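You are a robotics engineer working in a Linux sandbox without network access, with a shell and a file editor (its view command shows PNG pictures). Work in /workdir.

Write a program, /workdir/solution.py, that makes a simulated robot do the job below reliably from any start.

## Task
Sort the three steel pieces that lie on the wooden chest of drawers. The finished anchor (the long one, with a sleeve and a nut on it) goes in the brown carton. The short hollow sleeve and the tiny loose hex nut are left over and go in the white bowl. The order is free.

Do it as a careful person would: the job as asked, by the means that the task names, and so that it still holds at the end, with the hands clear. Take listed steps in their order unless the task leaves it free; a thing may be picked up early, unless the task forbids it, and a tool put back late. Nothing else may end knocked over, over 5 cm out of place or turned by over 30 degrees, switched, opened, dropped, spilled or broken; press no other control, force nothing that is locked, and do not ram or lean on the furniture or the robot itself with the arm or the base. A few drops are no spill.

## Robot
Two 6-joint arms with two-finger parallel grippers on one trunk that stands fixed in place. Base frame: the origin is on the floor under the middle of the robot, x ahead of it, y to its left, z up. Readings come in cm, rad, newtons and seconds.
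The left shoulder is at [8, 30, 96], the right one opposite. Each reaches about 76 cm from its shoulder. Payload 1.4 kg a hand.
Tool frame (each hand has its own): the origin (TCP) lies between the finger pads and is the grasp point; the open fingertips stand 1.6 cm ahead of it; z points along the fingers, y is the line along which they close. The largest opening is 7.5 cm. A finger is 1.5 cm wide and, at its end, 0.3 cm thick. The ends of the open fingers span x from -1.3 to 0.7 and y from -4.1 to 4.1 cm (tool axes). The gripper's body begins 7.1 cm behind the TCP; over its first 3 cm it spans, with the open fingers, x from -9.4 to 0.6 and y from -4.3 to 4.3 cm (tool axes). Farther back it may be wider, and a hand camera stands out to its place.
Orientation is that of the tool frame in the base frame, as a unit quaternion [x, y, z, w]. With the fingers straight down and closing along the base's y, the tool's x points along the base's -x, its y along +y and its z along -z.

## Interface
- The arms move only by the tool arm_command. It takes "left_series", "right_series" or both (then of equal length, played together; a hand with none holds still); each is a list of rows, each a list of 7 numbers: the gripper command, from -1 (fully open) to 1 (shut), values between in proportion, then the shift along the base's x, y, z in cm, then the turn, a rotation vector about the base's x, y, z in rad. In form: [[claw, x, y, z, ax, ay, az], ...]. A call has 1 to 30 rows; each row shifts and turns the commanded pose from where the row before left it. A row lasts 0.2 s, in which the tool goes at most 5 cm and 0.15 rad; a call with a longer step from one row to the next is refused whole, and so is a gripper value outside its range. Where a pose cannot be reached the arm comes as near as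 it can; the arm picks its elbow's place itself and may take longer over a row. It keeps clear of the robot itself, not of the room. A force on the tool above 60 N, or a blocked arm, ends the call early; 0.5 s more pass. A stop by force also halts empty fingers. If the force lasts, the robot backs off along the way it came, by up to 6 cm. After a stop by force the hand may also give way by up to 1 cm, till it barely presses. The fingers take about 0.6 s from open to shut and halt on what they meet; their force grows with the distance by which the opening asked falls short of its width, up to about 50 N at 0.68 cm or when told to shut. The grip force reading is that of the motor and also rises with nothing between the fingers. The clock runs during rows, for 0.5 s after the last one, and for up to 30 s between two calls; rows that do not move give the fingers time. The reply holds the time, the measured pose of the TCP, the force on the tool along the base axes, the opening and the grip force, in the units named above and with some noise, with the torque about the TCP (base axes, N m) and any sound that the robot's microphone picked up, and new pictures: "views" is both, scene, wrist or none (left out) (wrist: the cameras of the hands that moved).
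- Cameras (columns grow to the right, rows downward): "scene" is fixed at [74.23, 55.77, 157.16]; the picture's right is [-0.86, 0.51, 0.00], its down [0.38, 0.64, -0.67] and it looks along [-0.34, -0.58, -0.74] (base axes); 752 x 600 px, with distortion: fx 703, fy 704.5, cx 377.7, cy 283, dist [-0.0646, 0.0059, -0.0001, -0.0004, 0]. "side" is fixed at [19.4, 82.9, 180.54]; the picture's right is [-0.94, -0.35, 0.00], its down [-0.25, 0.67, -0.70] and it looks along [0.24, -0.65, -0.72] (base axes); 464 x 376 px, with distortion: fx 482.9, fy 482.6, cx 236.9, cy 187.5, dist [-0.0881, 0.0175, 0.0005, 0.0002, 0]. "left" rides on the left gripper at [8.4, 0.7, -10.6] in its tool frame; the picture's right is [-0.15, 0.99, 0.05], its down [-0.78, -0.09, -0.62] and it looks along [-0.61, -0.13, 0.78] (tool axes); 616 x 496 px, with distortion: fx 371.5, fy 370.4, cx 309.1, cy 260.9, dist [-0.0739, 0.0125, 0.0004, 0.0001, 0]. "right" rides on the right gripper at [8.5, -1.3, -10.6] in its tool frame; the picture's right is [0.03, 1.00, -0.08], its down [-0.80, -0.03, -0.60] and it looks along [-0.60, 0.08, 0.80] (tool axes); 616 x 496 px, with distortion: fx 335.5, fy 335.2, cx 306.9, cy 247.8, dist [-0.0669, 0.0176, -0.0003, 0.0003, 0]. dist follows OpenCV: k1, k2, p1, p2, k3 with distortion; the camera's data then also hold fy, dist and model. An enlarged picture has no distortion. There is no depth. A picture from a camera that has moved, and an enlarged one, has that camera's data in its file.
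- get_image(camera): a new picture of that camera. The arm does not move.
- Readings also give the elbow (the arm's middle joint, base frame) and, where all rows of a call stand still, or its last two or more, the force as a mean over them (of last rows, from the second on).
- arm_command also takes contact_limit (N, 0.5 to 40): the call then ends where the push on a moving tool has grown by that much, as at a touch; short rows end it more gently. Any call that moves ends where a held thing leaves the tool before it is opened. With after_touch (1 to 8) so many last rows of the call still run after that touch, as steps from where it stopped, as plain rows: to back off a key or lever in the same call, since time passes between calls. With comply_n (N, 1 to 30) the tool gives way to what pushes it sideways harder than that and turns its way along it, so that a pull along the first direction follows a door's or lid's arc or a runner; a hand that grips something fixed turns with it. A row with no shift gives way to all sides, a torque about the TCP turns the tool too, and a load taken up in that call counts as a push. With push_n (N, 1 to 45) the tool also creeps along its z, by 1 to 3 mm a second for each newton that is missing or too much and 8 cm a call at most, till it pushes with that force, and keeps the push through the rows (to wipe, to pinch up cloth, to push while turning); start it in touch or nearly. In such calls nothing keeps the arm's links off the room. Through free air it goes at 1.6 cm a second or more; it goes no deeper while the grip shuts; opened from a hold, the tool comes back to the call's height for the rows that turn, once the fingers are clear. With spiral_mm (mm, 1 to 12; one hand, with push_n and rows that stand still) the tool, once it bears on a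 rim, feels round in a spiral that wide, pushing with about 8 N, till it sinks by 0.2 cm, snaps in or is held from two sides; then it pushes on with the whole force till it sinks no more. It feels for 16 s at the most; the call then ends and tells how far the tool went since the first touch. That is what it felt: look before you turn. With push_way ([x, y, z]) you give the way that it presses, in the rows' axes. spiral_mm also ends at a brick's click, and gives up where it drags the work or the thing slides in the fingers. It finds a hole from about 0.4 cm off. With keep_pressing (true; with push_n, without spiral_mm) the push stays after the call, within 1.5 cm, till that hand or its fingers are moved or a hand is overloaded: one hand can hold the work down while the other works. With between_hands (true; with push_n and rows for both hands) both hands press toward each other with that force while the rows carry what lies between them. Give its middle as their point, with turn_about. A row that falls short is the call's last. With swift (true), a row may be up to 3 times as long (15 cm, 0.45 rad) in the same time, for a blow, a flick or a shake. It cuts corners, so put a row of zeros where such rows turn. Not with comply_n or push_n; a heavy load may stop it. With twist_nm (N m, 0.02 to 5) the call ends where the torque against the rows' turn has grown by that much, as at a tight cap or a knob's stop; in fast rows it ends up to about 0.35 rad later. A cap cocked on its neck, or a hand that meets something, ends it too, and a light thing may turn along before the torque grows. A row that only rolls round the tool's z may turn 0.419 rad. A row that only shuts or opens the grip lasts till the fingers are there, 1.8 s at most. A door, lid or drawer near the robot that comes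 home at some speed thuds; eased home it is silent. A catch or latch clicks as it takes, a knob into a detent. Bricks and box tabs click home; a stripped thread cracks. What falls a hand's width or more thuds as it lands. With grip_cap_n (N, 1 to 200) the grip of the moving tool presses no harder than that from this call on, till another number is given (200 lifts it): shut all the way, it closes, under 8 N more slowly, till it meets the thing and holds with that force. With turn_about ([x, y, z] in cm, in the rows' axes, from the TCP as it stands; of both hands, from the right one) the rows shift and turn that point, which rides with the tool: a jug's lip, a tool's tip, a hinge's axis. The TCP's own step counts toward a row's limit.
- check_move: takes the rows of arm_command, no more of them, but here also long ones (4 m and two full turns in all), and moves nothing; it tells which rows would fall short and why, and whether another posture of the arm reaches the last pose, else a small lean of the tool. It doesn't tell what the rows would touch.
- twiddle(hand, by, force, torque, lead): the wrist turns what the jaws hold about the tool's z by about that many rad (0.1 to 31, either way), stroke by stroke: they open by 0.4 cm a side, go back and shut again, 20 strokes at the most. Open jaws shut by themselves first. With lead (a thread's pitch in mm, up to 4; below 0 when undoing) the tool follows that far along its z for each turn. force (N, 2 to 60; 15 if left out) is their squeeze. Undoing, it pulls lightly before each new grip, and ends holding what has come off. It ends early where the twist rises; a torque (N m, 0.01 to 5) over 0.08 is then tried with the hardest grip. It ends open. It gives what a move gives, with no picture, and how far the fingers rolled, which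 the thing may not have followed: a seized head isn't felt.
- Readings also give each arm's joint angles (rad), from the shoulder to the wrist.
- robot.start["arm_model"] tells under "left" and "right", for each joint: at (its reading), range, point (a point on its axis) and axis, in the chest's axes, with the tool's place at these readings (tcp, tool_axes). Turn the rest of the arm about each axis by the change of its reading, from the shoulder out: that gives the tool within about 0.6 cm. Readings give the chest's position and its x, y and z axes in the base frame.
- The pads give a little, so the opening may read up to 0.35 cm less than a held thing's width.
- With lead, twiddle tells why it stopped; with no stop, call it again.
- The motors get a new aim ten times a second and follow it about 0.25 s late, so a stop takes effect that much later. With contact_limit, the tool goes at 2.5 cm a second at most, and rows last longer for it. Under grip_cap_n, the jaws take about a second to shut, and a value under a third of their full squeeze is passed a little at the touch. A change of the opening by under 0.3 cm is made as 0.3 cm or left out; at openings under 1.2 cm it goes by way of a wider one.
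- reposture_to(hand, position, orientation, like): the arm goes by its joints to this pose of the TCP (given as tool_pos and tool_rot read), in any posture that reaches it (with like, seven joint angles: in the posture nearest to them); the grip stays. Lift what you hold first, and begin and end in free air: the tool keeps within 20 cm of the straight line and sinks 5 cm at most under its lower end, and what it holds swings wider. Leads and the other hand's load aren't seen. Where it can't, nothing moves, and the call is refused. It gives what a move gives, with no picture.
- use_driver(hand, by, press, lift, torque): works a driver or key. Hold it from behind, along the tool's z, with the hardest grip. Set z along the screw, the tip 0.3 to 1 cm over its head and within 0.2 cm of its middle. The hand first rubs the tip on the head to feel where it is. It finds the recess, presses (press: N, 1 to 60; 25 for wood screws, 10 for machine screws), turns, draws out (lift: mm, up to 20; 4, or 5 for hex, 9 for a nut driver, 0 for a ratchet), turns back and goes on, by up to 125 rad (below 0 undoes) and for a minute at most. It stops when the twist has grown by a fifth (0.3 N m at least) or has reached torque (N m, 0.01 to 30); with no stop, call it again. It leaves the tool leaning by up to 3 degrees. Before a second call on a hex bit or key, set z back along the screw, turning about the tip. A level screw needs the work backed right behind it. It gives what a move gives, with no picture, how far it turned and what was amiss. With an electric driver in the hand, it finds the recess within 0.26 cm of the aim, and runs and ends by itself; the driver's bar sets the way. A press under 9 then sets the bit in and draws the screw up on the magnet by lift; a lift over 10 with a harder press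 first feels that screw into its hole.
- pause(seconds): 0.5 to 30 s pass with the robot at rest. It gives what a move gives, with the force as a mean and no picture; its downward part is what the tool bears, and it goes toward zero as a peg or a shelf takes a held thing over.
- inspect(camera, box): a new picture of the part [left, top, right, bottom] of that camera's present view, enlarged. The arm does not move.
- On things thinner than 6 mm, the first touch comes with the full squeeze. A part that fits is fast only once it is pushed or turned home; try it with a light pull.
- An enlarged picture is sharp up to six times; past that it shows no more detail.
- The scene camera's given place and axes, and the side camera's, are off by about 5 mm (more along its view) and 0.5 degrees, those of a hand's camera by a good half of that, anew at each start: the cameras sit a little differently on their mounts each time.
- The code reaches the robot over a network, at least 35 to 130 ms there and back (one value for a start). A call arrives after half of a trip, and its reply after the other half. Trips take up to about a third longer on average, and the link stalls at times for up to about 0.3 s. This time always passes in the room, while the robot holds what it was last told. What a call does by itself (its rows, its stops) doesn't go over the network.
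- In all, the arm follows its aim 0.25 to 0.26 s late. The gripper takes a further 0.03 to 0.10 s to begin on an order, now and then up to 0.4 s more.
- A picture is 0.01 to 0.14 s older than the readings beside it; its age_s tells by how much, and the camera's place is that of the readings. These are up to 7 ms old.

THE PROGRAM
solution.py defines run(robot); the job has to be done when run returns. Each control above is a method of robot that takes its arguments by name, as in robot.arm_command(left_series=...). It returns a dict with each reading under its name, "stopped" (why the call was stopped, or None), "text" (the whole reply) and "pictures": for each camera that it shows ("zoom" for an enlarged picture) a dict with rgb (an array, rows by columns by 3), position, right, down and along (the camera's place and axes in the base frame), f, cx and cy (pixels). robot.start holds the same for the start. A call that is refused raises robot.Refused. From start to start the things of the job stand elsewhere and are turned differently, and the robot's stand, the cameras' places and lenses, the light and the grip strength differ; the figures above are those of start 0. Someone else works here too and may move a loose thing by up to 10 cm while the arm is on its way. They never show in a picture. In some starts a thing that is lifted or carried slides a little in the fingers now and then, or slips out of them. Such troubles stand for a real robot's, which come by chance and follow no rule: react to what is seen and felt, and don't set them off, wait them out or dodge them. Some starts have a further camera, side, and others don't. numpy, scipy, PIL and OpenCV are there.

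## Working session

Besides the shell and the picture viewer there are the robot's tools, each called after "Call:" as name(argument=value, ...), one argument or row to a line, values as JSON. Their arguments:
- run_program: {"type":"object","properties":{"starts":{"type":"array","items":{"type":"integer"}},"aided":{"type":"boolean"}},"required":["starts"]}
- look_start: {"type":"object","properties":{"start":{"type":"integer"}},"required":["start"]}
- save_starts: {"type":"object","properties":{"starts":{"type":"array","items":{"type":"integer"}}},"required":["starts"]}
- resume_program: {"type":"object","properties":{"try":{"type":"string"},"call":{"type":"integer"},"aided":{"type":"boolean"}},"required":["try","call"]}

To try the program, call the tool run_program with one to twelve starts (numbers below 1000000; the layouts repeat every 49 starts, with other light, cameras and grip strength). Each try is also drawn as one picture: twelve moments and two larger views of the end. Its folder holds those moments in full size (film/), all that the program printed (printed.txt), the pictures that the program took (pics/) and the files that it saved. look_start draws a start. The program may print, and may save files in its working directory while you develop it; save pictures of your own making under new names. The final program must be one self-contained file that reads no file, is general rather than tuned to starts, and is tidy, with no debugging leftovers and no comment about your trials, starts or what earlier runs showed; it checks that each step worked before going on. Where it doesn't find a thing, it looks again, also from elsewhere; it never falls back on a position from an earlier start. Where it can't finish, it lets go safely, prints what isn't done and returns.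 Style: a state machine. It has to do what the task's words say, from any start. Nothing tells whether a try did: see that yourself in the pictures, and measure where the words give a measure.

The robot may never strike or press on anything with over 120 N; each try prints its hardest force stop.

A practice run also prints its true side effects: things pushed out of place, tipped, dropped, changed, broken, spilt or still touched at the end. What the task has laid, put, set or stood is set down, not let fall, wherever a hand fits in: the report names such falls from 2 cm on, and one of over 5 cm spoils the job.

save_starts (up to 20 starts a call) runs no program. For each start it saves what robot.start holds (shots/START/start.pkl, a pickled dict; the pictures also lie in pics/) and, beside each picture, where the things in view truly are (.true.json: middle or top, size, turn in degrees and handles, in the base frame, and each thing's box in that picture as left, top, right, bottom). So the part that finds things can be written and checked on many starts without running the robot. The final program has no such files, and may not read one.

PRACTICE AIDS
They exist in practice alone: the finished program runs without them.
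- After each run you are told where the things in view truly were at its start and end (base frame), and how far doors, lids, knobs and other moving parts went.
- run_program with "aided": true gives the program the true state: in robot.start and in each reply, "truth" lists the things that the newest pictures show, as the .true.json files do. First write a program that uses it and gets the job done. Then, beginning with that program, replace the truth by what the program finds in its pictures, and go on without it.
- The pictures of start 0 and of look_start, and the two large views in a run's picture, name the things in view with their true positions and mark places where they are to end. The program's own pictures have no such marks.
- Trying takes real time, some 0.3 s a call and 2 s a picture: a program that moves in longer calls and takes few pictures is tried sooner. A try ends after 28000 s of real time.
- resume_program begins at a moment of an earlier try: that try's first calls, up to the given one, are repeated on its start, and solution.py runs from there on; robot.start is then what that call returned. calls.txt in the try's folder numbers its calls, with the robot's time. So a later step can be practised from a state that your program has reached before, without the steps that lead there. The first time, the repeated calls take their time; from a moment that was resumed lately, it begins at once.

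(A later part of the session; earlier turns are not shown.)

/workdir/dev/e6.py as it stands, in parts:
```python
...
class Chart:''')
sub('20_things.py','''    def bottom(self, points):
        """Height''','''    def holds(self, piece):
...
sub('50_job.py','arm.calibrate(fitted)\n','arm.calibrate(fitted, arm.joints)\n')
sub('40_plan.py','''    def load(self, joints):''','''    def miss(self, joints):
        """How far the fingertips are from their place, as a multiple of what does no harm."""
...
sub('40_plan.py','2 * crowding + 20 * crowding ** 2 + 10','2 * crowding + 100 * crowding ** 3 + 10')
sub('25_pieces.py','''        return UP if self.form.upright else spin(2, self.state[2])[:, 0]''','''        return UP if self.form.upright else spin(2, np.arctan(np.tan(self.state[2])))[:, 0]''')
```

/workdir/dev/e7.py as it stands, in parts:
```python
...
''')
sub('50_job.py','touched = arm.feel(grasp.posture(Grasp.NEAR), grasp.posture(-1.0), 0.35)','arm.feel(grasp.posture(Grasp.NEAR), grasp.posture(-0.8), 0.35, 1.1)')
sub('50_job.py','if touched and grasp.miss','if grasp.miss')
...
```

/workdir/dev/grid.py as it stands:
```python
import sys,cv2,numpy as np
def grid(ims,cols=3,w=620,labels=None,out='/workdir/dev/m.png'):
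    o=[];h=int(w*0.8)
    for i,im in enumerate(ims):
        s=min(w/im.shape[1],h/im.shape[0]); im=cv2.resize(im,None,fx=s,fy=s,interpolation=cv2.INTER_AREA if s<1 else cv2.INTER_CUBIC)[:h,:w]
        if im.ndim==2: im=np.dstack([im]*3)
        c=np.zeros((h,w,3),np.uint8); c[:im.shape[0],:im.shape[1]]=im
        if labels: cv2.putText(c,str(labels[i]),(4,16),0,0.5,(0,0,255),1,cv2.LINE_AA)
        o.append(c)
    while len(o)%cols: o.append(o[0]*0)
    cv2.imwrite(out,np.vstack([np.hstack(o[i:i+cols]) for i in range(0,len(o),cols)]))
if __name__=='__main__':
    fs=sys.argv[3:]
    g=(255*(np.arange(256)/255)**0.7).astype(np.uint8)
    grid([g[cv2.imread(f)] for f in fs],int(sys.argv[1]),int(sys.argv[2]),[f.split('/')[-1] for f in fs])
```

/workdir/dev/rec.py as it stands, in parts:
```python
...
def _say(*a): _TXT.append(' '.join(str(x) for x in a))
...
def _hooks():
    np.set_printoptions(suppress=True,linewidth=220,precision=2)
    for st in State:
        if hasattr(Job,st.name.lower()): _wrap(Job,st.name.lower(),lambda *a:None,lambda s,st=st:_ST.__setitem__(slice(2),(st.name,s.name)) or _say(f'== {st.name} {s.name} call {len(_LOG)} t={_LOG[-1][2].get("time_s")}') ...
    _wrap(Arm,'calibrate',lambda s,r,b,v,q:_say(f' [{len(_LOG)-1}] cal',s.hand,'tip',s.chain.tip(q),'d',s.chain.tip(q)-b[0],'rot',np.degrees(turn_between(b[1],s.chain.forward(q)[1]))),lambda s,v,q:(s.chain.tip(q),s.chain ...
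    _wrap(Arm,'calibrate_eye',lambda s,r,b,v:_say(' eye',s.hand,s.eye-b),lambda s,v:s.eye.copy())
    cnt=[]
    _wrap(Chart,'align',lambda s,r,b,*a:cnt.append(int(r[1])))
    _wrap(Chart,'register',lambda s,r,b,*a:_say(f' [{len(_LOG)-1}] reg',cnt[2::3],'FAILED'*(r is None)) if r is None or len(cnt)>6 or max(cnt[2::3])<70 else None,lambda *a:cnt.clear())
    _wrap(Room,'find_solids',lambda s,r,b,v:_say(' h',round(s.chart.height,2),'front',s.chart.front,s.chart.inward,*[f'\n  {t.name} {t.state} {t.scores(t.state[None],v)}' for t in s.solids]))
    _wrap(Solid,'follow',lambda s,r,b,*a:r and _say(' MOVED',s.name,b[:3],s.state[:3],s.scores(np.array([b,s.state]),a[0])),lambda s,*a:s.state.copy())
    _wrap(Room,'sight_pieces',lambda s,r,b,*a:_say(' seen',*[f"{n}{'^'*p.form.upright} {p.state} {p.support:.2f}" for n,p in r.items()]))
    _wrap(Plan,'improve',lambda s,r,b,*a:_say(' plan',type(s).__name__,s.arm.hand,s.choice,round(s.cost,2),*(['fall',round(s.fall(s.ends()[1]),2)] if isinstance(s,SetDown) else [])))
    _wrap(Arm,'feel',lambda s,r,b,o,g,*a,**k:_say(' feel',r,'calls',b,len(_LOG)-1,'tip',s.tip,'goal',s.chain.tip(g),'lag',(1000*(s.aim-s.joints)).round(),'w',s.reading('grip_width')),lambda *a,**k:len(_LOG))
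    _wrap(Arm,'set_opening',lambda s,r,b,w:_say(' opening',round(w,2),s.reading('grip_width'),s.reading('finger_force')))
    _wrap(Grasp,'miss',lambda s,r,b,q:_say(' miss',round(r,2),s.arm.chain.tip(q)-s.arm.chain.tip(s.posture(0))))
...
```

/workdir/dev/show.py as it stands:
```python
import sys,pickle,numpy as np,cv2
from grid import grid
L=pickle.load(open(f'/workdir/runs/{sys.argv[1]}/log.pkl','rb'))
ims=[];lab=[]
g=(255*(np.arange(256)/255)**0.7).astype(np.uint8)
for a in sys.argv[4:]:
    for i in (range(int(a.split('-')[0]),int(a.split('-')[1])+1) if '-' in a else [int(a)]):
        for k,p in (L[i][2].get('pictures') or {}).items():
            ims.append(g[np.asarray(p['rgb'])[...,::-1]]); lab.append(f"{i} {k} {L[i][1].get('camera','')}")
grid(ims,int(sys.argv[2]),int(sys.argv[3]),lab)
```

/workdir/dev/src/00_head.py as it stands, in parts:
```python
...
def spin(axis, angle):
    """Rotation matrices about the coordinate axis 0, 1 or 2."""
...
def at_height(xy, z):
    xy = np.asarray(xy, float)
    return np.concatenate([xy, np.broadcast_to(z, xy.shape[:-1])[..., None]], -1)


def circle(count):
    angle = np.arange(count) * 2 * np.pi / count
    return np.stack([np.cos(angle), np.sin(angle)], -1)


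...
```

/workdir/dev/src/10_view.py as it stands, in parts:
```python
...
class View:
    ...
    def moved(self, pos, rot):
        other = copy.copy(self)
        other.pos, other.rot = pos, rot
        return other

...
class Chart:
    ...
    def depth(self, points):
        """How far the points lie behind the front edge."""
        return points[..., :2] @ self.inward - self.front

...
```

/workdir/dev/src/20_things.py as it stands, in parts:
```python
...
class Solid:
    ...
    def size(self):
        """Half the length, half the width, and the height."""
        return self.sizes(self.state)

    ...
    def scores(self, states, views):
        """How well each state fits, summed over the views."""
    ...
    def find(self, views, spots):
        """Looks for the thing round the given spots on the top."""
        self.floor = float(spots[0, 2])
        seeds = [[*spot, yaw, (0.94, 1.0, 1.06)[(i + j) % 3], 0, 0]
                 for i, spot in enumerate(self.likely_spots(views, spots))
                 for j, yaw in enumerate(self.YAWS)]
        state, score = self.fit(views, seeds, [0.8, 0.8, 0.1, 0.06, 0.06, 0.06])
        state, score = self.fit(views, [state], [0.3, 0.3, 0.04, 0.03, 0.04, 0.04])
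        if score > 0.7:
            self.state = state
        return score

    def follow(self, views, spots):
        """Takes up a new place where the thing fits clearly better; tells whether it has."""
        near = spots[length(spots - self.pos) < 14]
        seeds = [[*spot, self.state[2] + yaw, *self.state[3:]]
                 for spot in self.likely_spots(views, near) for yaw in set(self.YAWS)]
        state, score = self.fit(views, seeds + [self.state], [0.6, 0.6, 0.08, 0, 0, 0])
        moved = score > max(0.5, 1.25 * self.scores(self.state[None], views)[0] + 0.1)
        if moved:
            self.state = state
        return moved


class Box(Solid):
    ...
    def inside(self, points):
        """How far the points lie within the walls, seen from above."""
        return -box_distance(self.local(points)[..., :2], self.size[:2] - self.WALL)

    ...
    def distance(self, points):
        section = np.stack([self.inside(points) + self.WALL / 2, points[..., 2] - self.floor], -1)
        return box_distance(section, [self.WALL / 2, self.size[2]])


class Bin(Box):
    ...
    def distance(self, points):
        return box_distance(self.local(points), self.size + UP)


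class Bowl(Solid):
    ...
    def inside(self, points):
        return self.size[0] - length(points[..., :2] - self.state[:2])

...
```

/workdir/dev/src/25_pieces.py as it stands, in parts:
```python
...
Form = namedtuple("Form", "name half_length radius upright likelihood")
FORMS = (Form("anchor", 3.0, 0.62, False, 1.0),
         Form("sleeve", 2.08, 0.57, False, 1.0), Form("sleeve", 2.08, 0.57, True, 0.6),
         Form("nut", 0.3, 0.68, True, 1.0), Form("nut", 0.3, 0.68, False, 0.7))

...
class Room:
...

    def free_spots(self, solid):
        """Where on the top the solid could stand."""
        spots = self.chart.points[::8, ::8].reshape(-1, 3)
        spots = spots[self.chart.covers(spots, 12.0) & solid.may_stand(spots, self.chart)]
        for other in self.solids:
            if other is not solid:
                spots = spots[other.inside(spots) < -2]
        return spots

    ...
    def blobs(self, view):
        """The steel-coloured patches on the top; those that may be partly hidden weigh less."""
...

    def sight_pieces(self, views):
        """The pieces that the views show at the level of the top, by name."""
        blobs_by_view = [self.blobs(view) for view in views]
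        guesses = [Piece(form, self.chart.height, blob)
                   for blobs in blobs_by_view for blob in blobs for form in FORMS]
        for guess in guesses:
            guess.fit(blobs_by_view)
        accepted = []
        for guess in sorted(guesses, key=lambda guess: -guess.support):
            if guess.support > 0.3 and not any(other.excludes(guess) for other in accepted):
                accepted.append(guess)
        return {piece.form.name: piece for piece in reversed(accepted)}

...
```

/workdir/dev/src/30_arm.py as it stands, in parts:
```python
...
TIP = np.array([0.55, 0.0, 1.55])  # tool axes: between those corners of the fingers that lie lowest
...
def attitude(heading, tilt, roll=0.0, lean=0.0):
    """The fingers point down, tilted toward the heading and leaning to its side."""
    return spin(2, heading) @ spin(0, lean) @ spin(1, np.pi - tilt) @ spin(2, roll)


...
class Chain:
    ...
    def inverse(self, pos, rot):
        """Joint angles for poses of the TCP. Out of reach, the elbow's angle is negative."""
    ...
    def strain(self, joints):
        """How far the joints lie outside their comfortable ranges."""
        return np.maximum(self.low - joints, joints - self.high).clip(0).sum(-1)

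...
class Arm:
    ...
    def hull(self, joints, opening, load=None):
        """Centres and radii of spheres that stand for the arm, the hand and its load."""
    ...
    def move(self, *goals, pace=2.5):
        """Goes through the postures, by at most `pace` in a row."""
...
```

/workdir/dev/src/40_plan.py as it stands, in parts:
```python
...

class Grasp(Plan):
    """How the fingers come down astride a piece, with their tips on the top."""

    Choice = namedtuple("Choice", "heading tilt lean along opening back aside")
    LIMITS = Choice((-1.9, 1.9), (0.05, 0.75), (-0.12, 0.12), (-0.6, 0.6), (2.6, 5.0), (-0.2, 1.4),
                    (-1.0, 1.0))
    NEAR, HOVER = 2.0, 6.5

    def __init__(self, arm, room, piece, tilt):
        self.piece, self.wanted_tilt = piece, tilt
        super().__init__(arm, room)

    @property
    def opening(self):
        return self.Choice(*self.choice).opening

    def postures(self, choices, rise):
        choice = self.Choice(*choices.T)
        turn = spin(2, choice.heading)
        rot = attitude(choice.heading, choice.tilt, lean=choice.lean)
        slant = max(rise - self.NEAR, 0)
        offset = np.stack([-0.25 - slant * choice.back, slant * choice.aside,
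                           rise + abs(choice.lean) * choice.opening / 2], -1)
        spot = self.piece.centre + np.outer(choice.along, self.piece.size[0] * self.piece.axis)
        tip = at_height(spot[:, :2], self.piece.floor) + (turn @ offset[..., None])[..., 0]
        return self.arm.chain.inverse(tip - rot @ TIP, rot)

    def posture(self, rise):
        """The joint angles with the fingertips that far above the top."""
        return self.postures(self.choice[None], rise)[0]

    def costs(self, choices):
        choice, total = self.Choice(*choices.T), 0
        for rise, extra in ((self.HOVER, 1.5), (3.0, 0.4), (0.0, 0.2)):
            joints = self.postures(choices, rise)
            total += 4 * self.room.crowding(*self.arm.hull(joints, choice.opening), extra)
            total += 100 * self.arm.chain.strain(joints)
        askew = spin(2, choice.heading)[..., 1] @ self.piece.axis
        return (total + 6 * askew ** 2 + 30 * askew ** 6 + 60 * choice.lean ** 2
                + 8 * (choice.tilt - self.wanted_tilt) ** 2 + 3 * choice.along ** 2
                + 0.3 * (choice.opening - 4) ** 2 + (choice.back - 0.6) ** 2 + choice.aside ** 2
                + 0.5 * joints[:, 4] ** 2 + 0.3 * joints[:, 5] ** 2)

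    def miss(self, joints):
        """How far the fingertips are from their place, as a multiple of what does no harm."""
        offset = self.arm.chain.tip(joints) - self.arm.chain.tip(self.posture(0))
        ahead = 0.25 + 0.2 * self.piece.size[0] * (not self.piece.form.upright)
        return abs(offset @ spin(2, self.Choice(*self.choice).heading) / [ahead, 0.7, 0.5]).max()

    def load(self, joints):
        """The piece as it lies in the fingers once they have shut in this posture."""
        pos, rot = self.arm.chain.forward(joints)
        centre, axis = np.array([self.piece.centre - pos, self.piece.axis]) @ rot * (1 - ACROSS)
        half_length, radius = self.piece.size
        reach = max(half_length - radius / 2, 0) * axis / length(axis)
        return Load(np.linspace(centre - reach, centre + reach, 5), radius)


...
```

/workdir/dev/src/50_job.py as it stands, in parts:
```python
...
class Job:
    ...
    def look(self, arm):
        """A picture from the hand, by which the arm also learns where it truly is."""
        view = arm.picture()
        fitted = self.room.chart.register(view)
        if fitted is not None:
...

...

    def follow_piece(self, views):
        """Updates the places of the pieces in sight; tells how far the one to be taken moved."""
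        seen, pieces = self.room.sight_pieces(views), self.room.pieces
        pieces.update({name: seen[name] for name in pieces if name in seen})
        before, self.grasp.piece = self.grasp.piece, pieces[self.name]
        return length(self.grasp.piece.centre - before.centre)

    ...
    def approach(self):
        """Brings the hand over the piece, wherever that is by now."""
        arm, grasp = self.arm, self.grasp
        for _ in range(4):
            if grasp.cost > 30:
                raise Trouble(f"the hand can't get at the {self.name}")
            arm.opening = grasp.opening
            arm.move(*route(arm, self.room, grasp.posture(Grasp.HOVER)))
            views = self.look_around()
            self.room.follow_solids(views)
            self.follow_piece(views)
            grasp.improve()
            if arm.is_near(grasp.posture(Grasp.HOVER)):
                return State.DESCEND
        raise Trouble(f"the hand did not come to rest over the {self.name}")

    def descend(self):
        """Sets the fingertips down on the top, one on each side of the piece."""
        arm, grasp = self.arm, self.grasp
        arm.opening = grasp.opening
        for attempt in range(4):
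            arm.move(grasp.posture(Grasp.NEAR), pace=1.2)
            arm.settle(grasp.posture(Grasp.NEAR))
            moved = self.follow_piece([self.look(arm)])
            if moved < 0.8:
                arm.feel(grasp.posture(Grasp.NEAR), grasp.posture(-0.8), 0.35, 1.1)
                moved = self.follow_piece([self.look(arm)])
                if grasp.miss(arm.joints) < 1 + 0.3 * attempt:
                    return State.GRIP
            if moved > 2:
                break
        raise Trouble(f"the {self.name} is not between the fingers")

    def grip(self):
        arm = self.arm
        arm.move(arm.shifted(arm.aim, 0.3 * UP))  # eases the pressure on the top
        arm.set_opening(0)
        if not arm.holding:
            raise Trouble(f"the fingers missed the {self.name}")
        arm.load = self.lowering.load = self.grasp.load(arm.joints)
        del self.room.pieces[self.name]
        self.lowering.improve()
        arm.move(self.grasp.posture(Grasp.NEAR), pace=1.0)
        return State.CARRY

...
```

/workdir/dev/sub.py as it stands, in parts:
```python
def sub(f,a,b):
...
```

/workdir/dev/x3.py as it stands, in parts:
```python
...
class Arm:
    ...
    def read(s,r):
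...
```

```bash
cd /workdir && grep -v " cal \|opening" runs/010_start69/trace.txt | cut -c1-170 | grep -n "==\|MOVED\|plan\|feel" | sed -n 1,75p | cut -c1-135; echo; grep -h MOVED runs/010_start70/trace.txt
```

```text
1:== STOW None call 1 t=0.0
2:== SURVEY None call 3 t=5.8
10:== CHOOSE None call 17 t=None
12: plan Grasp right [ 0.42  0.39 -0.    0.    4.    0.6   0.  ] 0.0
13: plan SetDown right [-0.6   1.09 -1.03  0.52  0.57  0.18 -0.04 -0.01  0.03] 0.01 fall 0.0
14:== APPROACH nut call 21 t=None
16: plan Grasp right [ 0.42  0.39 -0.    0.    4.    0.6   0.  ] 0.0
17:== DESCEND nut call 26 t=None
19: feel False calls 29 35 tip [ 48.19 -13.23  81.74] goal [ 48.01 -13.31  80.73] lag [ 2. 16.  8. -7. -1. -0.] w 4.01
23: feel False calls 40 50 tip [ 48.12 -13.24  81.66] goal [ 48.01 -13.32  80.73] lag [-1. 20. 10. -9.  0. -3.] w 4.01
26:== GRIP nut call 52 t=None
27: plan SetDown right [-0.6   1.09 -1.03  0.52  0.57  0.18 -0.04 -0.01  0.03] 0.01 fall 0.0
28:== CARRY nut call 55 t=65.0
29:== RECOVER nut call 57 t=68.9
30:== WITHDRAW nut call 59 t=71.4
31:== CHOOSE nut call 61 t=76.0
33: plan Grasp right [ 0.07  0.56 -0.01 -0.02  4.    0.71  0.09] 0.07
34: plan SetDown right [ 0.49 -0.85 -0.85  0.35  0.55 -0.07 -0.09 -0.04  0.04] 0.04 fall 0.03
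35:== APPROACH sleeve call 65 t=None
37: plan Grasp right [ 0.07  0.56 -0.01 -0.02  4.    0.71  0.09] 0.07
38:== DESCEND sleeve call 70 t=None
40: feel False calls 73 82 tip [ 56.24 -23.01  81.86] goal [ 56.18 -23.03  80.74] lag [  2.  30.  33. -55.   5.  -0.] w 3.98
43:== GRIP sleeve call 84 t=None
44: plan SetDown right [ 0.38 -1.12 -1.49  0.33  0.59 -0.14 -0.02  0.01  0.02] 0.0 fall 0.0
45:== CARRY sleeve call 87 t=104.1
46:== RECOVER sleeve call 89 t=107.5
47:== WITHDRAW sleeve call 91 t=110.0
48:== CHOOSE sleeve call 93 t=114.9
50: plan Grasp left [0.14 0.54 0.   0.   4.   0.6  0.  ] 0.11
51: plan SetDown left [ 0.03  0.    2.75  0.32  0.66 -0.22 -0.    0.24  0.04] 7.63 fall 3.02
52: plan Grasp right [ 0.27  0.72  0.01 -0.02  3.99  0.64 -0.03] 0.28
53: plan SetDown right [-3.28 -0.48  3.76  0.7   0.97 -1.1  -0.93 -0.42  0.22] 108.42 fall 4.07
54:== APPROACH anchor call 97 t=None
56: plan Grasp left [0.14 0.54 0.   0.   4.   0.6  0.  ] 0.11
57:== DESCEND anchor call 102 t=None
59: feel False calls 105 112 tip [50.55 13.7  81.67] goal [50.45 13.73 80.73] lag [  3.  18.  23. -32.   1.   2.] w 4.01
62:== GRIP anchor call 114 t=None
63: plan SetDown left [ 0.21  0.57  2.39  0.51  0.73 -0.12 -0.16  0.24  0.04] 7.35 fall 2.88
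64:== CARRY anchor call 117 t=142.2
65:== RECOVER anchor call 119 t=145.6
66:== WITHDRAW anchor call 121 t=148.2
67:== CHOOSE anchor call 123 t=153.5
69: plan Grasp right [ 0.2   0.74  0.04 -0.22  3.29  0.6   0.  ] 1.01
70: plan SetDown right [ 0.53 -0.81 -0.58  0.25  0.61 -0.21 -0.02  0.    0.04] 0.19 fall 0.24
71:== APPROACH sleeve call 127 t=None
73: plan Grasp right [ 0.2   0.74  0.04 -0.22  3.29  0.6   0.  ] 0.98
74:== DESCEND sleeve call 132 t=None
76: feel False calls 135 142 tip [ 56.11 -18.71  81.81] goal [ 56.1  -18.73  80.8 ] lag [  0.  20.  11. -21.  -0.  -6.] w 3.33
79:== GRIP sleeve call 144 t=None
80: plan SetDown right [ 0.53 -0.81 -0.58  0.25  0.61 -0.21 -0.02  0.    0.04] 0.19 fall 0.24
81:== CARRY sleeve call 147 t=179.5
82: plan SetDown right [ 0.53 -0.81 -0.58  0.25  0.61 -0.21 -0.02  0.    0.04] 0.19 fall 0.24
83:== SET_DOWN sleeve call 152 t=None
84: feel False calls 153 165 tip [60.98 -9.65 83.04] goal [60.69 -9.85 82.81] lag [-2. 13.  6.  8.  0. -3.] w 0.99
85:== WITHDRAW sleeve call 168 t=208.3
86:== CHOOSE sleeve call 170 t=213.6
88: plan Grasp right [ 0.21  0.68  0.01  0.02  3.28  0.93 -0.02] 7.52
89: plan SetDown right [-0.58  1.09 -0.29  0.52  0.57  0.19 -0.04 -0.02  0.02] 0.01 fall 0.0
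90: plan Grasp left [-1.35  0.66  0.12 -0.01  5.    0.33 -0.42] 3.05
91: plan SetDown left [ 0.86 -0.09  0.16 -0.59  0.79  0.03 -0.23 -0.03  0.11] 0.51 fall 0.16
92:== APPROACH nut call 174 t=None
95: plan Grasp left [-1.35  0.66  0.12 -0.01  5.    0.33 -0.42] 3.06
96:== DESCEND nut call 179 t=None
99: feel False calls 183 189 tip [56.23 -9.63 81.93] goal [55.66 -9.42 81.03] lag [ 0. -6. 34.  2. -8. -5.] w 5.0
105: feel False calls 195 202 tip [55.74 -9.73 81.81] goal [55.65 -9.57 81.03] lag [-1.  3. 20.  4. -3. -5.] w 5.0
111: feel False calls 207 217 tip [56.24 -9.95 82.02] goal [55.63 -9.46 81.03] lag [-0.  4. 23. 17. -1.  1.] w 5.0
117: feel False calls 222 227 tip [55.6  -9.51 81.91] goal [55.65 -9.49 81.03] lag [ 1. 14.  2.  7. -8. -4.] w 5.0
121:== GRIP nut call 229 t=None
122: plan SetDown left [ 0.64  1.14 -0.98 -0.51  0.93  0.11 -0.    0.    0.  ] 0.0 fall -0.0
123:== CARRY nut call 232 t=284.1
124: MOVED bowl [60.8  -8.73  0.1 ] [65.06 -4.81  0.16] [0.26 0.75]
125: plan SetDown left [ 0.55  1.18 -0.93 -0.44  0.95  0.1  -0.01  0.   -0.  ] 0.0 fall 0.0
126: MOVED bowl [65.06 -4.81  0.16] [68.67 -1.39  0.16] [0.33 0.63]
127: plan SetDown left [ 0.5   1.22 -0.12 -0.37  0.96  0.1  -0.02  0.01  0.05] 0.01 fall 0.0
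128: MOVED bowl [68.67 -1.39  0.16] [74.77 -2.55  0.2 ] [0.33 0.58]

 MOVED carton [58.62  7.53  2.54] [55.46  2.69  2.49] [0.38 2.09]
 MOVED bowl [ 55.51 -11.63  -0.13] [ 55.66 -11.19  -0.08] [2.59 3.44]
 MOVED carton [55.46  2.69  2.49] [55.8   3.16  2.49] [1.53 2.08]
```

View /workdir/runs/010_start69/film.png

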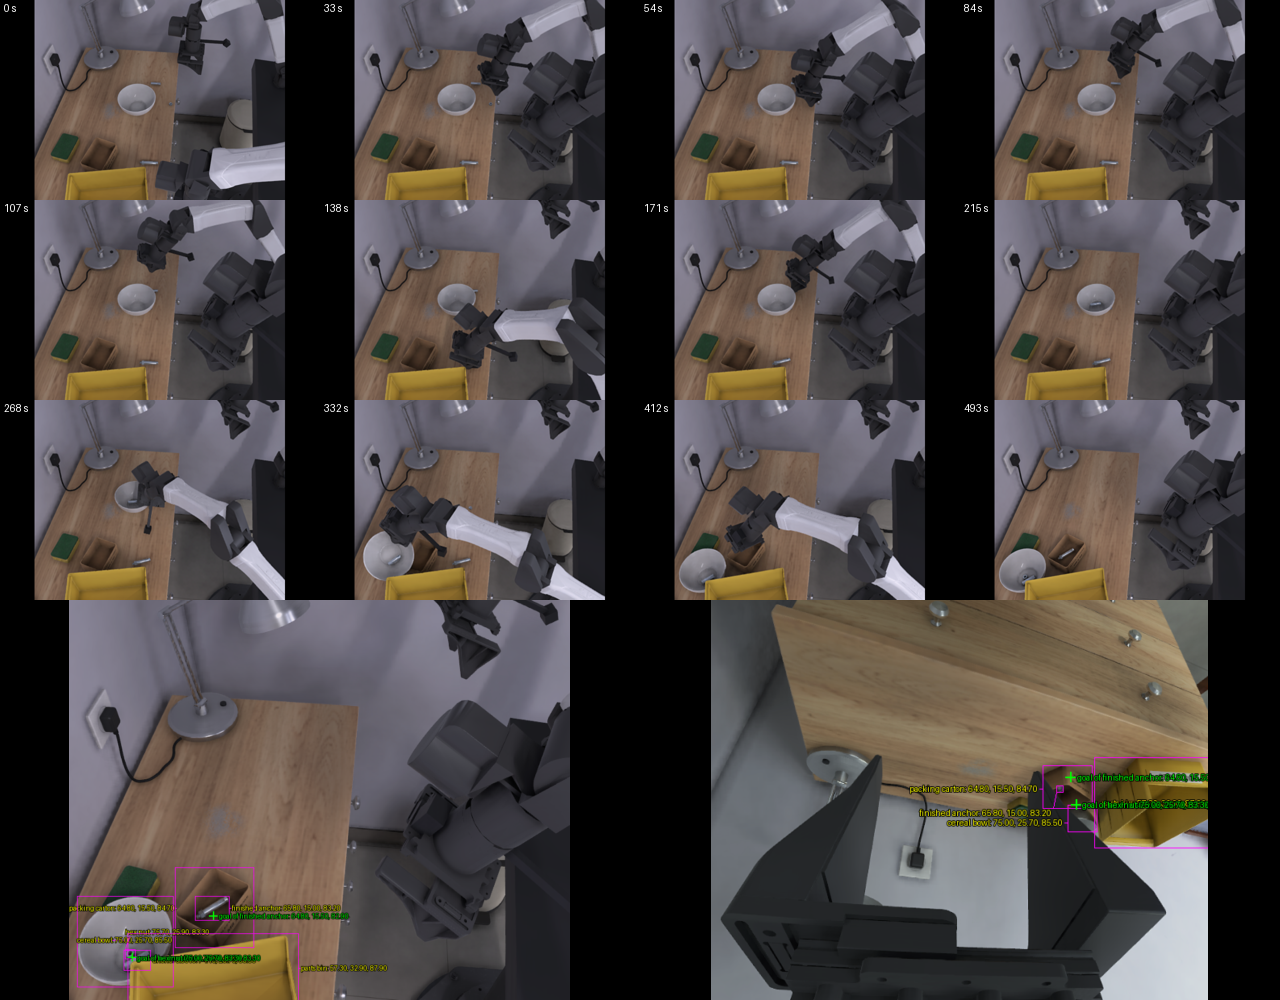

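```bash
cd /workdir && grep -A1 "GRIP nut" runs/010_start69/trace.txt; awk '/APPROACH nut/{n++} n==2||n==5' runs/010_start68/trace.txt | grep -v "cal left" | cut -c1-150 | head -48; grep -A7 "SET_DOWN nut" runs/010_start65/trace.txt | cut -c1-130 | head -5; grep "bowl" runs/010_start65/trace.txt
```

```text
== GRIP nut call 52 t=None
 opening 0 1.16 54.3
--
== GRIP nut call 229 t=None
 opening 0 1.5 54.0
--
== GRIP nut call 367 t=None
 opening 0 1.33 54.2
== APPROACH nut call 109 t=None
 [111] cal right tip [ 47.07 -27.15  83.64] d [ 0.46  0.75 -0.49] rot [-0.04  0.2   0.42]
 seen nut^ [ 49.44 -29.17   2.09   0.92] 1.35 anchor [52.35 -2.99  2.88  0.91] 2.43 sleeve [ 49.04 -10.81   0.11   0.94] 2.67
 plan Grasp right [-0.32  0.31  0.   -0.    4.    0.6   0.  ] 0.06
== DESCEND nut call 114 t=None
 [116] cal right tip [ 49.42 -29.07  79.06] d [ 0.08 -0.01 -0.12] rot [-0.04  0.11 -0.2 ]
 seen nut^ [ 49.54 -29.11   2.9    0.93] 0.88
 feel False calls 117 123 tip [ 49.45 -29.01  77.33] goal [ 49.31 -29.03  76.31] lag [ -1.  16.  16. -17.  -1.   3.] w 4.0
 [124] cal right tip [ 49.46 -29.05  77.37] d [ 0.01 -0.04  0.04] rot [ 0.11 -0.03 -0.06]
 seen nut^ [ 49.59 -29.11   2.58   0.94] 0.81
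 miss 0.52 [ 0.11 -0.02  0.26]
== GRIP nut call 125 t=None
 opening 0 0.0 38.6
== RECOVER nut call 127 t=169.4
 opening 2.6 2.58 0.0
== WITHDRAW nut call 129 t=172.3
 opening 7.5 7.46 0.0
== CHOOSE nut call 131 t=177.6
 [132] cal right tip [ 31.74 -26.6  109.28] d [-0.58 -0.69  0.57] rot [ 0.09 -0.24 -0.19]
 seen nut [ 46.09 -29.78   1.65   0.9 ] 2.57 anchor [52.37 -2.97  2.89  0.9 ] 3.14 sleeve [ 49.05 -10.82   0.12   0.94] 3.54
 plan Grasp right [ 0.2   0.41 -0.02 -0.05  3.77  0.6   0.  ] 0.17
 plan SetDown right [ 0.19 -1.17 -0.37  0.18  0.41 -0.06  0.   -0.01  0.  ] 0.0 fall 0.0
== APPROACH sleeve call 135 t=None
 [137] cal right tip [ 46.27 -11.07  83.59] d [ 0.06  0.39 -0.53] rot [-0.45  0.07 -0.1 ]
 seen nut^ [ 46.37 -30.38   1.93   0.9 ] 0.91 anchor [52.37 -2.94  2.9   0.9 ] 3.11 sleeve [ 49.04 -10.81   0.12   0.94] 3.67
 plan Grasp right [ 0.2   0.41 -0.02 -0.05  3.77  0.6   0.  ] 0.17
== DESCEND sleeve call 140 t=None
 [142] cal right tip [ 48.77 -10.5   79.29] d [-0.04  0.29  0.01] rot [ 0.05 -0.07  0.34]
 seen sleeve [ 49.03 -10.82   0.13   0.92] 0.90
 feel False calls 143 150 tip [ 48.73 -10.9   77.41] goal [ 48.69 -10.88  76.34] lag [ -3.  21.  17. -26.  -3.  -2.] w 3.76
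 [151] cal right tip [ 48.7  -10.91  77.36] d [-0.02 -0.01 -0.04] rot [0.08 0.12 0.05]
 seen sleeve [ 49.01 -10.83   0.12   0.92] 0.92
 miss 0.44 [ 0.03 -0.02  0.22]
== GRIP sleeve call 152 t=None
 opening 0 0.94 49.7
 plan SetDown right [ 0.19 -1.17 -0.37  0.18  0.41 -0.06  0.   -0.01  0.  ] 0.0 fall 0.0
== CARRY sleeve call 155 t=205.3
 [157] cal right tip [ 59.01 -20.55  86.93] d [0.31 0.16 0.05] rot [ 0.14  0.24 -0.13]
 plan SetDown right [ 0.19 -1.17 -0.37  0.18  0.41 -0.06  0.   -0.01  0.  ] 0.0 fall 0.0
== SET_DOWN sleeve call 160 t=None
 feel False calls 163 175 tip [ 58.95 -20.51  78.25] goal [ 58.59 -20.65  78.05] lag [ -0.   9.  23. -10.   1.  -3.] w 0.94
 opening 2.6 2.64 0.0
== WITHDRAW sleeve call 178 t=238.9
 opening 7.5 7.5 0.1
== CHOOSE sleeve call 180 t=244.4
 [181] cal right tip [ 31.81 -26.49 109.89] d [-0.3  -0.83  0.53] rot [ 0.07 -0.37 -0.15]
 MOVED bowl [ 58.54 -19.43  -0.23] [ 58.91 -18.9   -0.16] [2.07 2.97]
 seen nut [ 46.1  -29.79   1.38   0.89] 2.59 anchor [52.37 -2.96  2.89  0.9 ] 3.15
== SET_DOWN nut call 132 t=None
 feel True calls 133 143 tip [ 57.95 -16.16  90.27] goal [ 57.94 -16.11  90.22] lag [ -1. -10.  -8.   5.  -2.  -3.] w 1.41
 feel True calls 144 147 tip [ 58.08 -16.19  89.4 ] goal [ 57.94 -16.11  89.22] lag [  0. -13.  16. -14.  -2.   7.] w 1.41
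 opening 2.6 2.6 0.1
== WITHDRAW nut call 150 t=183.7
  bowl [ 58.53 -17.26  -0.08   1.     0.     0.  ] [2.57] 
```

```bash
cd /workdir && awk '/APPROACH nut/{n++} n>=3&&n<=5' runs/010_start68/trace.txt | grep "seen nut\|Grasp\|miss\|GRIP nut\|APPROACH" | sed 's/anchor.*\(nut\)/\1/; s/anchor \[.*//' | cut -c1-90 | tail -24; cd dev; python - <<'E'
import pickle
L=pickle.load(open('/workdir/runs/010_start68/log.pkl','rb'))
last=None
for i,(n,kw,r) in enumerate(L):
    for t in r.get('truth') or []:
        if t['name']=='hex nut':
            s=(t['centre'],t.get('tilt'))
            if s!=last: print(i,s,t.get('yaw'))
            last=s
E
python show.py 010_start68 3 500 111 116 124 $(grep "GRIP nut" ../runs/010_start68/trace.txt | awk 'NR>2{print $5-1}')  $(grep "APPROACH nut" ../runs/010_start68/trace.txt | awk 'NR==5{print $5+2}')
```

```text
== APPROACH nut call 257 t=None
 seen nut^ [ 45.94 -30.35   1.85   0.91] 3.24
 plan Grasp right [ 0.04  0.32 -0.   -0.    4.    0.6   0.  ] 0.0
 seen nut [ 45.92 -29.99   1.54   0.9 ] 2.61
 plan Grasp right [ 1.47  0.2  -0.    0.    4.    0.46  0.06] 0.75
 seen nut [ 45.88 -30.     1.66   0.9 ] 2.65
 plan Grasp right [ 1.47  0.2  -0.    0.    4.    0.46  0.06] 0.93
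 seen nut^ [ 45.9  -29.65   1.51   0.91] 0.91
 seen nut^ [ 45.93 -29.6    1.52   0.92] 0.92
 miss 0.54 [-0.1   0.06  0.27]
== GRIP nut call 282 t=None
 seen nut [ 45.26 -30.3    1.87   0.9 ] 2.66
 plan Grasp right [-1.2   0.29  0.    0.    4.    0.6  -0.  ] 0.57
== APPROACH nut call 292 t=None
 seen nut^ [ 45.32 -30.63   2.05   0.92] 3.04
 plan Grasp right [ 0.03  0.32 -0.   -0.    4.    0.6   0.  ] 0.0
 seen nut [ 45.26 -30.3    1.86   0.91] 2.63
 plan Grasp right [-1.22  0.29  0.    0.    4.    0.6   0.  ] 0.57
 seen nut^ [ 45.31 -30.62   2.05   0.92] 3.03
 plan Grasp right [ 0.03  0.32 -0.    0.    4.    0.6   0.  ] 0.0
 seen nut [ 45.28 -30.3    1.85   0.9 ] 2.66
 plan Grasp right [-1.22  0.29  0.    0.    4.    0.6   0.  ] 0.57
 seen nut [ 45.27 -30.31   1.83   0.9 ] 2.66
 plan Grasp right [-1.24  0.29  0.    0.    4.    0.6  -0.  ] 0.6
0 ([44.9, -27.8, 79.1], 0) -146.0
38 ([44.9, -27.9, 79.1], 0) -146.0
39 ([44.3, -27.9, 80.1], 2) -146.0
40 ([49.1, -26.7, 79.4], 90) -114.0
69 ([48.7, -26.9, 79.4], 90) -112.0
126 ([45.7, -27.6, 79.4], 90) 1.0
248 ([45.5, -27.8, 79.4], 90) 1.0
283 ([44.8, -28.1, 79.4], 90) 15.0
```

View /workdir/dev/m.png

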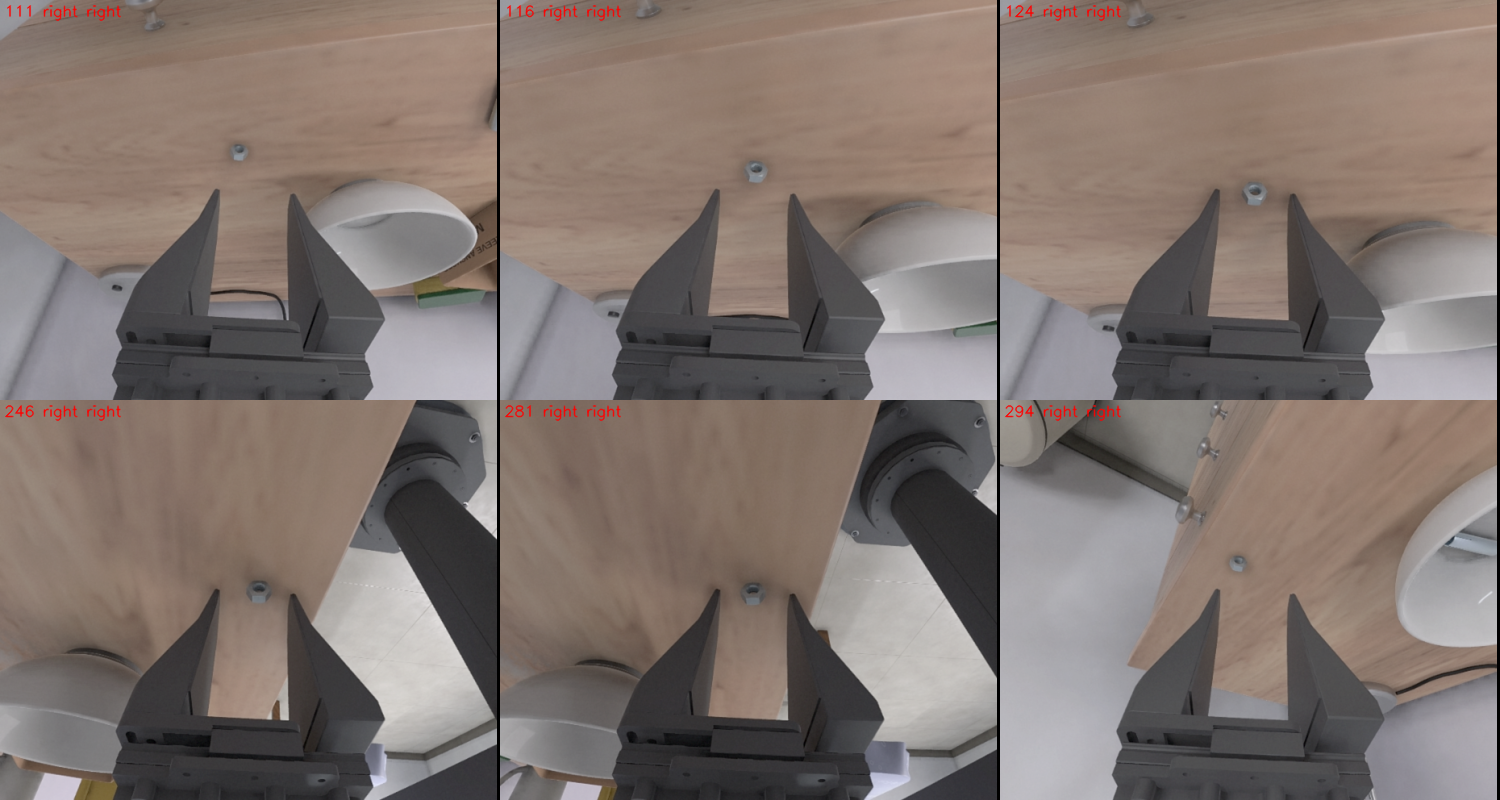

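```bash
cd /workdir/dev && cat > e.py <<'E'
from sub import sub
sub('25_pieces.py','Form("nut", 0.3, 0.68, False, 0.7)','Form("nut", 0.3, 0.68, False, 0.93)')
sub('25_pieces.py','def sight_pieces(self, views):','def sight_pieces(self, views, forms=FORMS):')
sub('25_pieces.py','for blob in blobs for form in FORMS]','for blob in blobs for form in forms]')
sub('25_pieces.py','''    def free_spots(''','''    @property
    def loose_solids(self):
        return [solid for solid in self.solids if solid is not self.lamp]

    def free_spots(''')
sub('25_pieces.py','''        """Tells whether any of the loose ones has been moved."""…    def blobs(''','''        for solid in self.loose_solids:
            solid.follow(views, self.free_spots(solid))

''')
sub('25_pieces.py','''    def crowding(…''','''    def crowding(self, points, radii, extra, shoved=None, shove=0.0):
        """For sets of spheres: 0 if they keep all margins, 1 for each thing that they touch."""
        bulk = (radii > 0.9) & (self.chart.depth(points) > -radii - 2)
        over_top = np.where(bulk, points[..., 2] - self.chart.height, np.inf)
        gaps = [(thing.distance(points - shove if thing is shoved else points), thing.MARGIN)
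                for thing in self.solids + list(self.pieces.values())] + [(over_top, 1.5)]
        return sum((1 - (gap - radii).min(-1) / (margin + extra)).clip(0) ** 2
                   for gap, margin in gaps)


''')
sub('20_things.py','''        """Takes up a new place where the thing fits clearly better; tells whether it has."""''','''        """Takes up a new place nearby if the thing fits clearly better there."""''')
sub('20_things.py','''        moved = score > max(0.5, 1.25 * self.scores(self.state[None], views)[0] + 0.1)
        if moved:
            self.state = state
        return moved
''','''        if score > max(0.5, 1.25 * self.scores(self.state[None], views)[0] + 0.1):
            self.state = state
''')
sub('20_things.py','''            self.state = state
        return score
''','''            self.state = state
''')
sub('/workdir/dev/rec.py',"lambda s,r,b,*a:r and _say(' MOVED'","lambda s,r,b,*a:(b!=s.state).any() and _say(' MOVED'")
sub('40_plan.py','''class Grasp(Plan):…    def miss(''','''class Grasp(Plan):
    """How the fingers come down astride a piece, with their tips on the top.

    If the piece lies too close to a neighbour, they ease that aside as they come down, by `shove`.
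    """

    Choice = namedtuple("Choice", "heading tilt lean along opening back aside shove")
    LIMITS = Choice((-1.9, 1.9), (0.05, 0.75), (-0.12, 0.12), (-0.6, 0.6), (2.6, 5.0), (-0.2, 1.4),
                    (-1.0, 1.0), (-6.0, 4.8))
    NEAR, LIFTED, HOVER = 2.0, 2.8, 6.5

    def __init__(self, arm, room, piece, tilt):
        self.piece, self.wanted_tilt = piece, tilt
        self.neighbour = max(room.loose_solids, key=lambda solid: solid.inside(piece.centre))
        ways = at_height(circle(36), 0)
        self.toward_neighbour = ways[self.neighbour.inside(piece.centre + ways).argmax()]
        super().__init__(arm, room)

    @property
    def opening(self):
        return self.Choice(*self.choice).opening

    def postures(self, choices, rise):
        choice = self.Choice(*choices.T)
        turn = spin(2, choice.heading)
        rot = attitude(choice.heading, choice.tilt, lean=choice.lean)
        behind = np.minimum(0.15 / np.tan(choice.tilt), 0.45 if self.piece.form.upright else 0.25)
        slant = max(rise - self.NEAR, 0)
        offset = np.stack([-behind - slant * choice.back, slant * choice.aside,
                           rise + abs(choice.lean) * choice.opening / 2], -1)
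        spot = self.piece.centre + np.outer(choice.along, self.piece.size[0] * self.piece.axis)
        if rise > self.NEAR:
            spot -= np.outer(choice.shove.clip(0), self.toward_neighbour)
        tip = at_height(spot[:, :2], self.piece.floor) + (turn @ offset[..., None])[..., 0]
        return self.arm.chain.inverse(tip - rot @ TIP, rot)

    def posture(self, rise):
        """The joint angles with the fingertips that far above the top."""
        return self.postures(self.choice[None], rise)[0]

    def costs(self, choices):
        choice, total = self.Choice(*choices.T), 0
        shove = choice.shove.clip(0)[:, None, None] * self.toward_neighbour
        for rise, opening, extra in ((self.HOVER, choice.opening, 1.5),
                                     (self.LIFTED, choice.opening, 0.4),
                                     (0, choice.opening, 0.2), (0, 1.0, 0.0)):
            joints = self.postures(choices, rise)
            crowding = self.room.crowding(*self.arm.hull(joints, opening), extra,
                                          self.neighbour, shove * (rise == 0))
            total += 4 * crowding + 3 * crowding ** 3 + 100 * self.arm.chain.strain(joints)
        oblong = self.piece.form.half_length > self.piece.form.radius
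        askew = oblong * spin(2, choice.heading)[..., 1] @ self.piece.axis
        return (total + 6 * askew ** 2 + 30 * askew ** 6 + 60 * choice.lean ** 2
                + 8 * (choice.tilt - self.wanted_tilt) ** 2 + 3 * choice.along ** 2
                + 0.3 * (choice.opening - 4) ** 2 + (choice.back - 0.6) ** 2 + choice.aside ** 2
                + 0.5 * joints[:, 4] ** 2 + 0.3 * joints[:, 5] ** 2
                + 4 * np.sqrt(choice.shove.clip(0)))

''')
sub('50_job.py','''    def follow_piece(self, views):''','''    def follow_piece(self, views, forms=FORMS):''')
sub('50_job.py','self.room.sight_pieces(views), self.room.pieces','self.room.sight_pieces(views, forms), self.room.pieces')
sub('50_job.py','''        arm.opening = grasp.opening
        for attempt''','''        arm.opening = grasp.opening
        forms = [piece.form for piece in self.room.pieces.values()]
        for attempt''')
s=open('src/50_job.py').read().replace('self.follow_piece([self.look(arm)])','self.follow_piece([self.look(arm)], forms)'); open('src/50_job.py','w').write(s)
sub('50_job.py','arm.move(self.grasp.posture(Grasp.NEAR), pace=1.0)','arm.move(self.grasp.posture(Grasp.LIFTED), pace=1.0)')
E
python e.py; cat t_plan.py
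```

```text
import glob,sys,time,pickle
exec(''.join(open(f).read() for f in sorted(glob.glob('/workdir/dev/src/[01234]*.py'))))
from tab import truth
np.set_printoptions(suppress=True,linewidth=220,precision=2)
NAMES=dict(anchor='finished anchor',sleeve='anchor sleeve',nut='hex nut',carton='packing carton',bowl='cereal bowl',bin='parts bin')
class R: pass
def world(i):
    T=truth(i); r=R(); r.start=pickle.load(open(f'/workdir/shots/{i}/start.pkl','rb')); h=T['cereal bowl']['foot_top_z'][0]; s=h/86
    S=T['anchor sleeve']; yaw=np.radians(S['yaw']+90); ch=Chart([],h,2.0); ch.inward=spin(2,yaw)[:2,0]; ch.front=np.array(S['centre'][:2])@ch.inward-9.2*s
    room=Room(ch)
    for t in (room.bowl,room.bin,room.carton):
        x=T[NAMES[t.name]]; sz=np.array(x['size']); a=x['yaw']; t.floor=h
        if t is room.bin: sz=sz[[1,0,2]]; a+=90
        k=sz/[2,2,1]/t.nominal/s; t.state=np.array([*x['centre'][:2],np.radians(a),k[1],k[0]/k[1]-1,k[2]/k[1]-1])
    room.lamp.floor=h; room.lamp.state=np.array([*(np.array(S['centre'])+h/85*spin(2,yaw)@[27.8,-14.3,0])[:2],yaw,1,0,0])
    for f in (FORMS[3],FORMS[1],FORMS[0]):
        p=Piece.__new__(Piece); p.form=f; p.floor=h; p.rest=f.half_length if f.upright else f.radius; p.state=np.array([*T[NAMES[f.name]]['centre'][:2],yaw,s]); room.pieces[f.name]=p
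    return r,room
def gaps(room,P,r): return ' '.join(f"{(t.name if hasattr(t,'name') else t.form.name)[:2]}{g:.1f}" for t in room.solids+list(room.pieces.values()) for g in [(t.distance(P)-r).min()] if g<t.MARGIN)
if __name__=='__main__':
  for i in map(int,sys.argv[1:]):
    r,room=world(i)
    for n in ('nut','sleeve','anchor'):
        arm=Arm(r,'left' if n=='anchor' else 'right'); c=room.carton if n=='anchor' else room.bowl; t=time.time()
        far=length((c.pos-arm.chain.base)[:2]); tilt=np.interp(far,[52,66],[0.3,0.45 if n=='nut' else 0.62])
        g=Grasp(arm,room,room.pieces[n],tilt); t1=time.time(); C=g.Choice(*g.choice)
        a=gaps(room,*arm.hull(np.array([g.posture(k) for k in (0,2,4,6.5)]),g.opening)); del room.pieces[n]
        s=SetDown(arm,room,c,g.load(g.posture(0))); D=s.Choice(*s.choice); up,dn=s.ends()
        print(i,n[:2],f'G {g.cost:.1f} hd{np.degrees(C.heading):.0f} t{np.degrees(C.tilt):.0f} l{np.degrees(C.lean):.0f} w{C.opening:.1f} [{a}] far{far:.0f} S {s.cost:.1f} fall{s.fall(dn):.1f} hd{np.degrees(D.heading):.0f} t{np.degrees(D.tilt):.0f} r{np.degrees(D.roll):.0f} e{dn[2]:.2f} [{gaps(room,*arm.hull(np.linspace(up,dn,12),2.6,s.load))}]',f'{t1-t:.1f} {time.time()-t1:.1f}s' if i<2 else '')
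```

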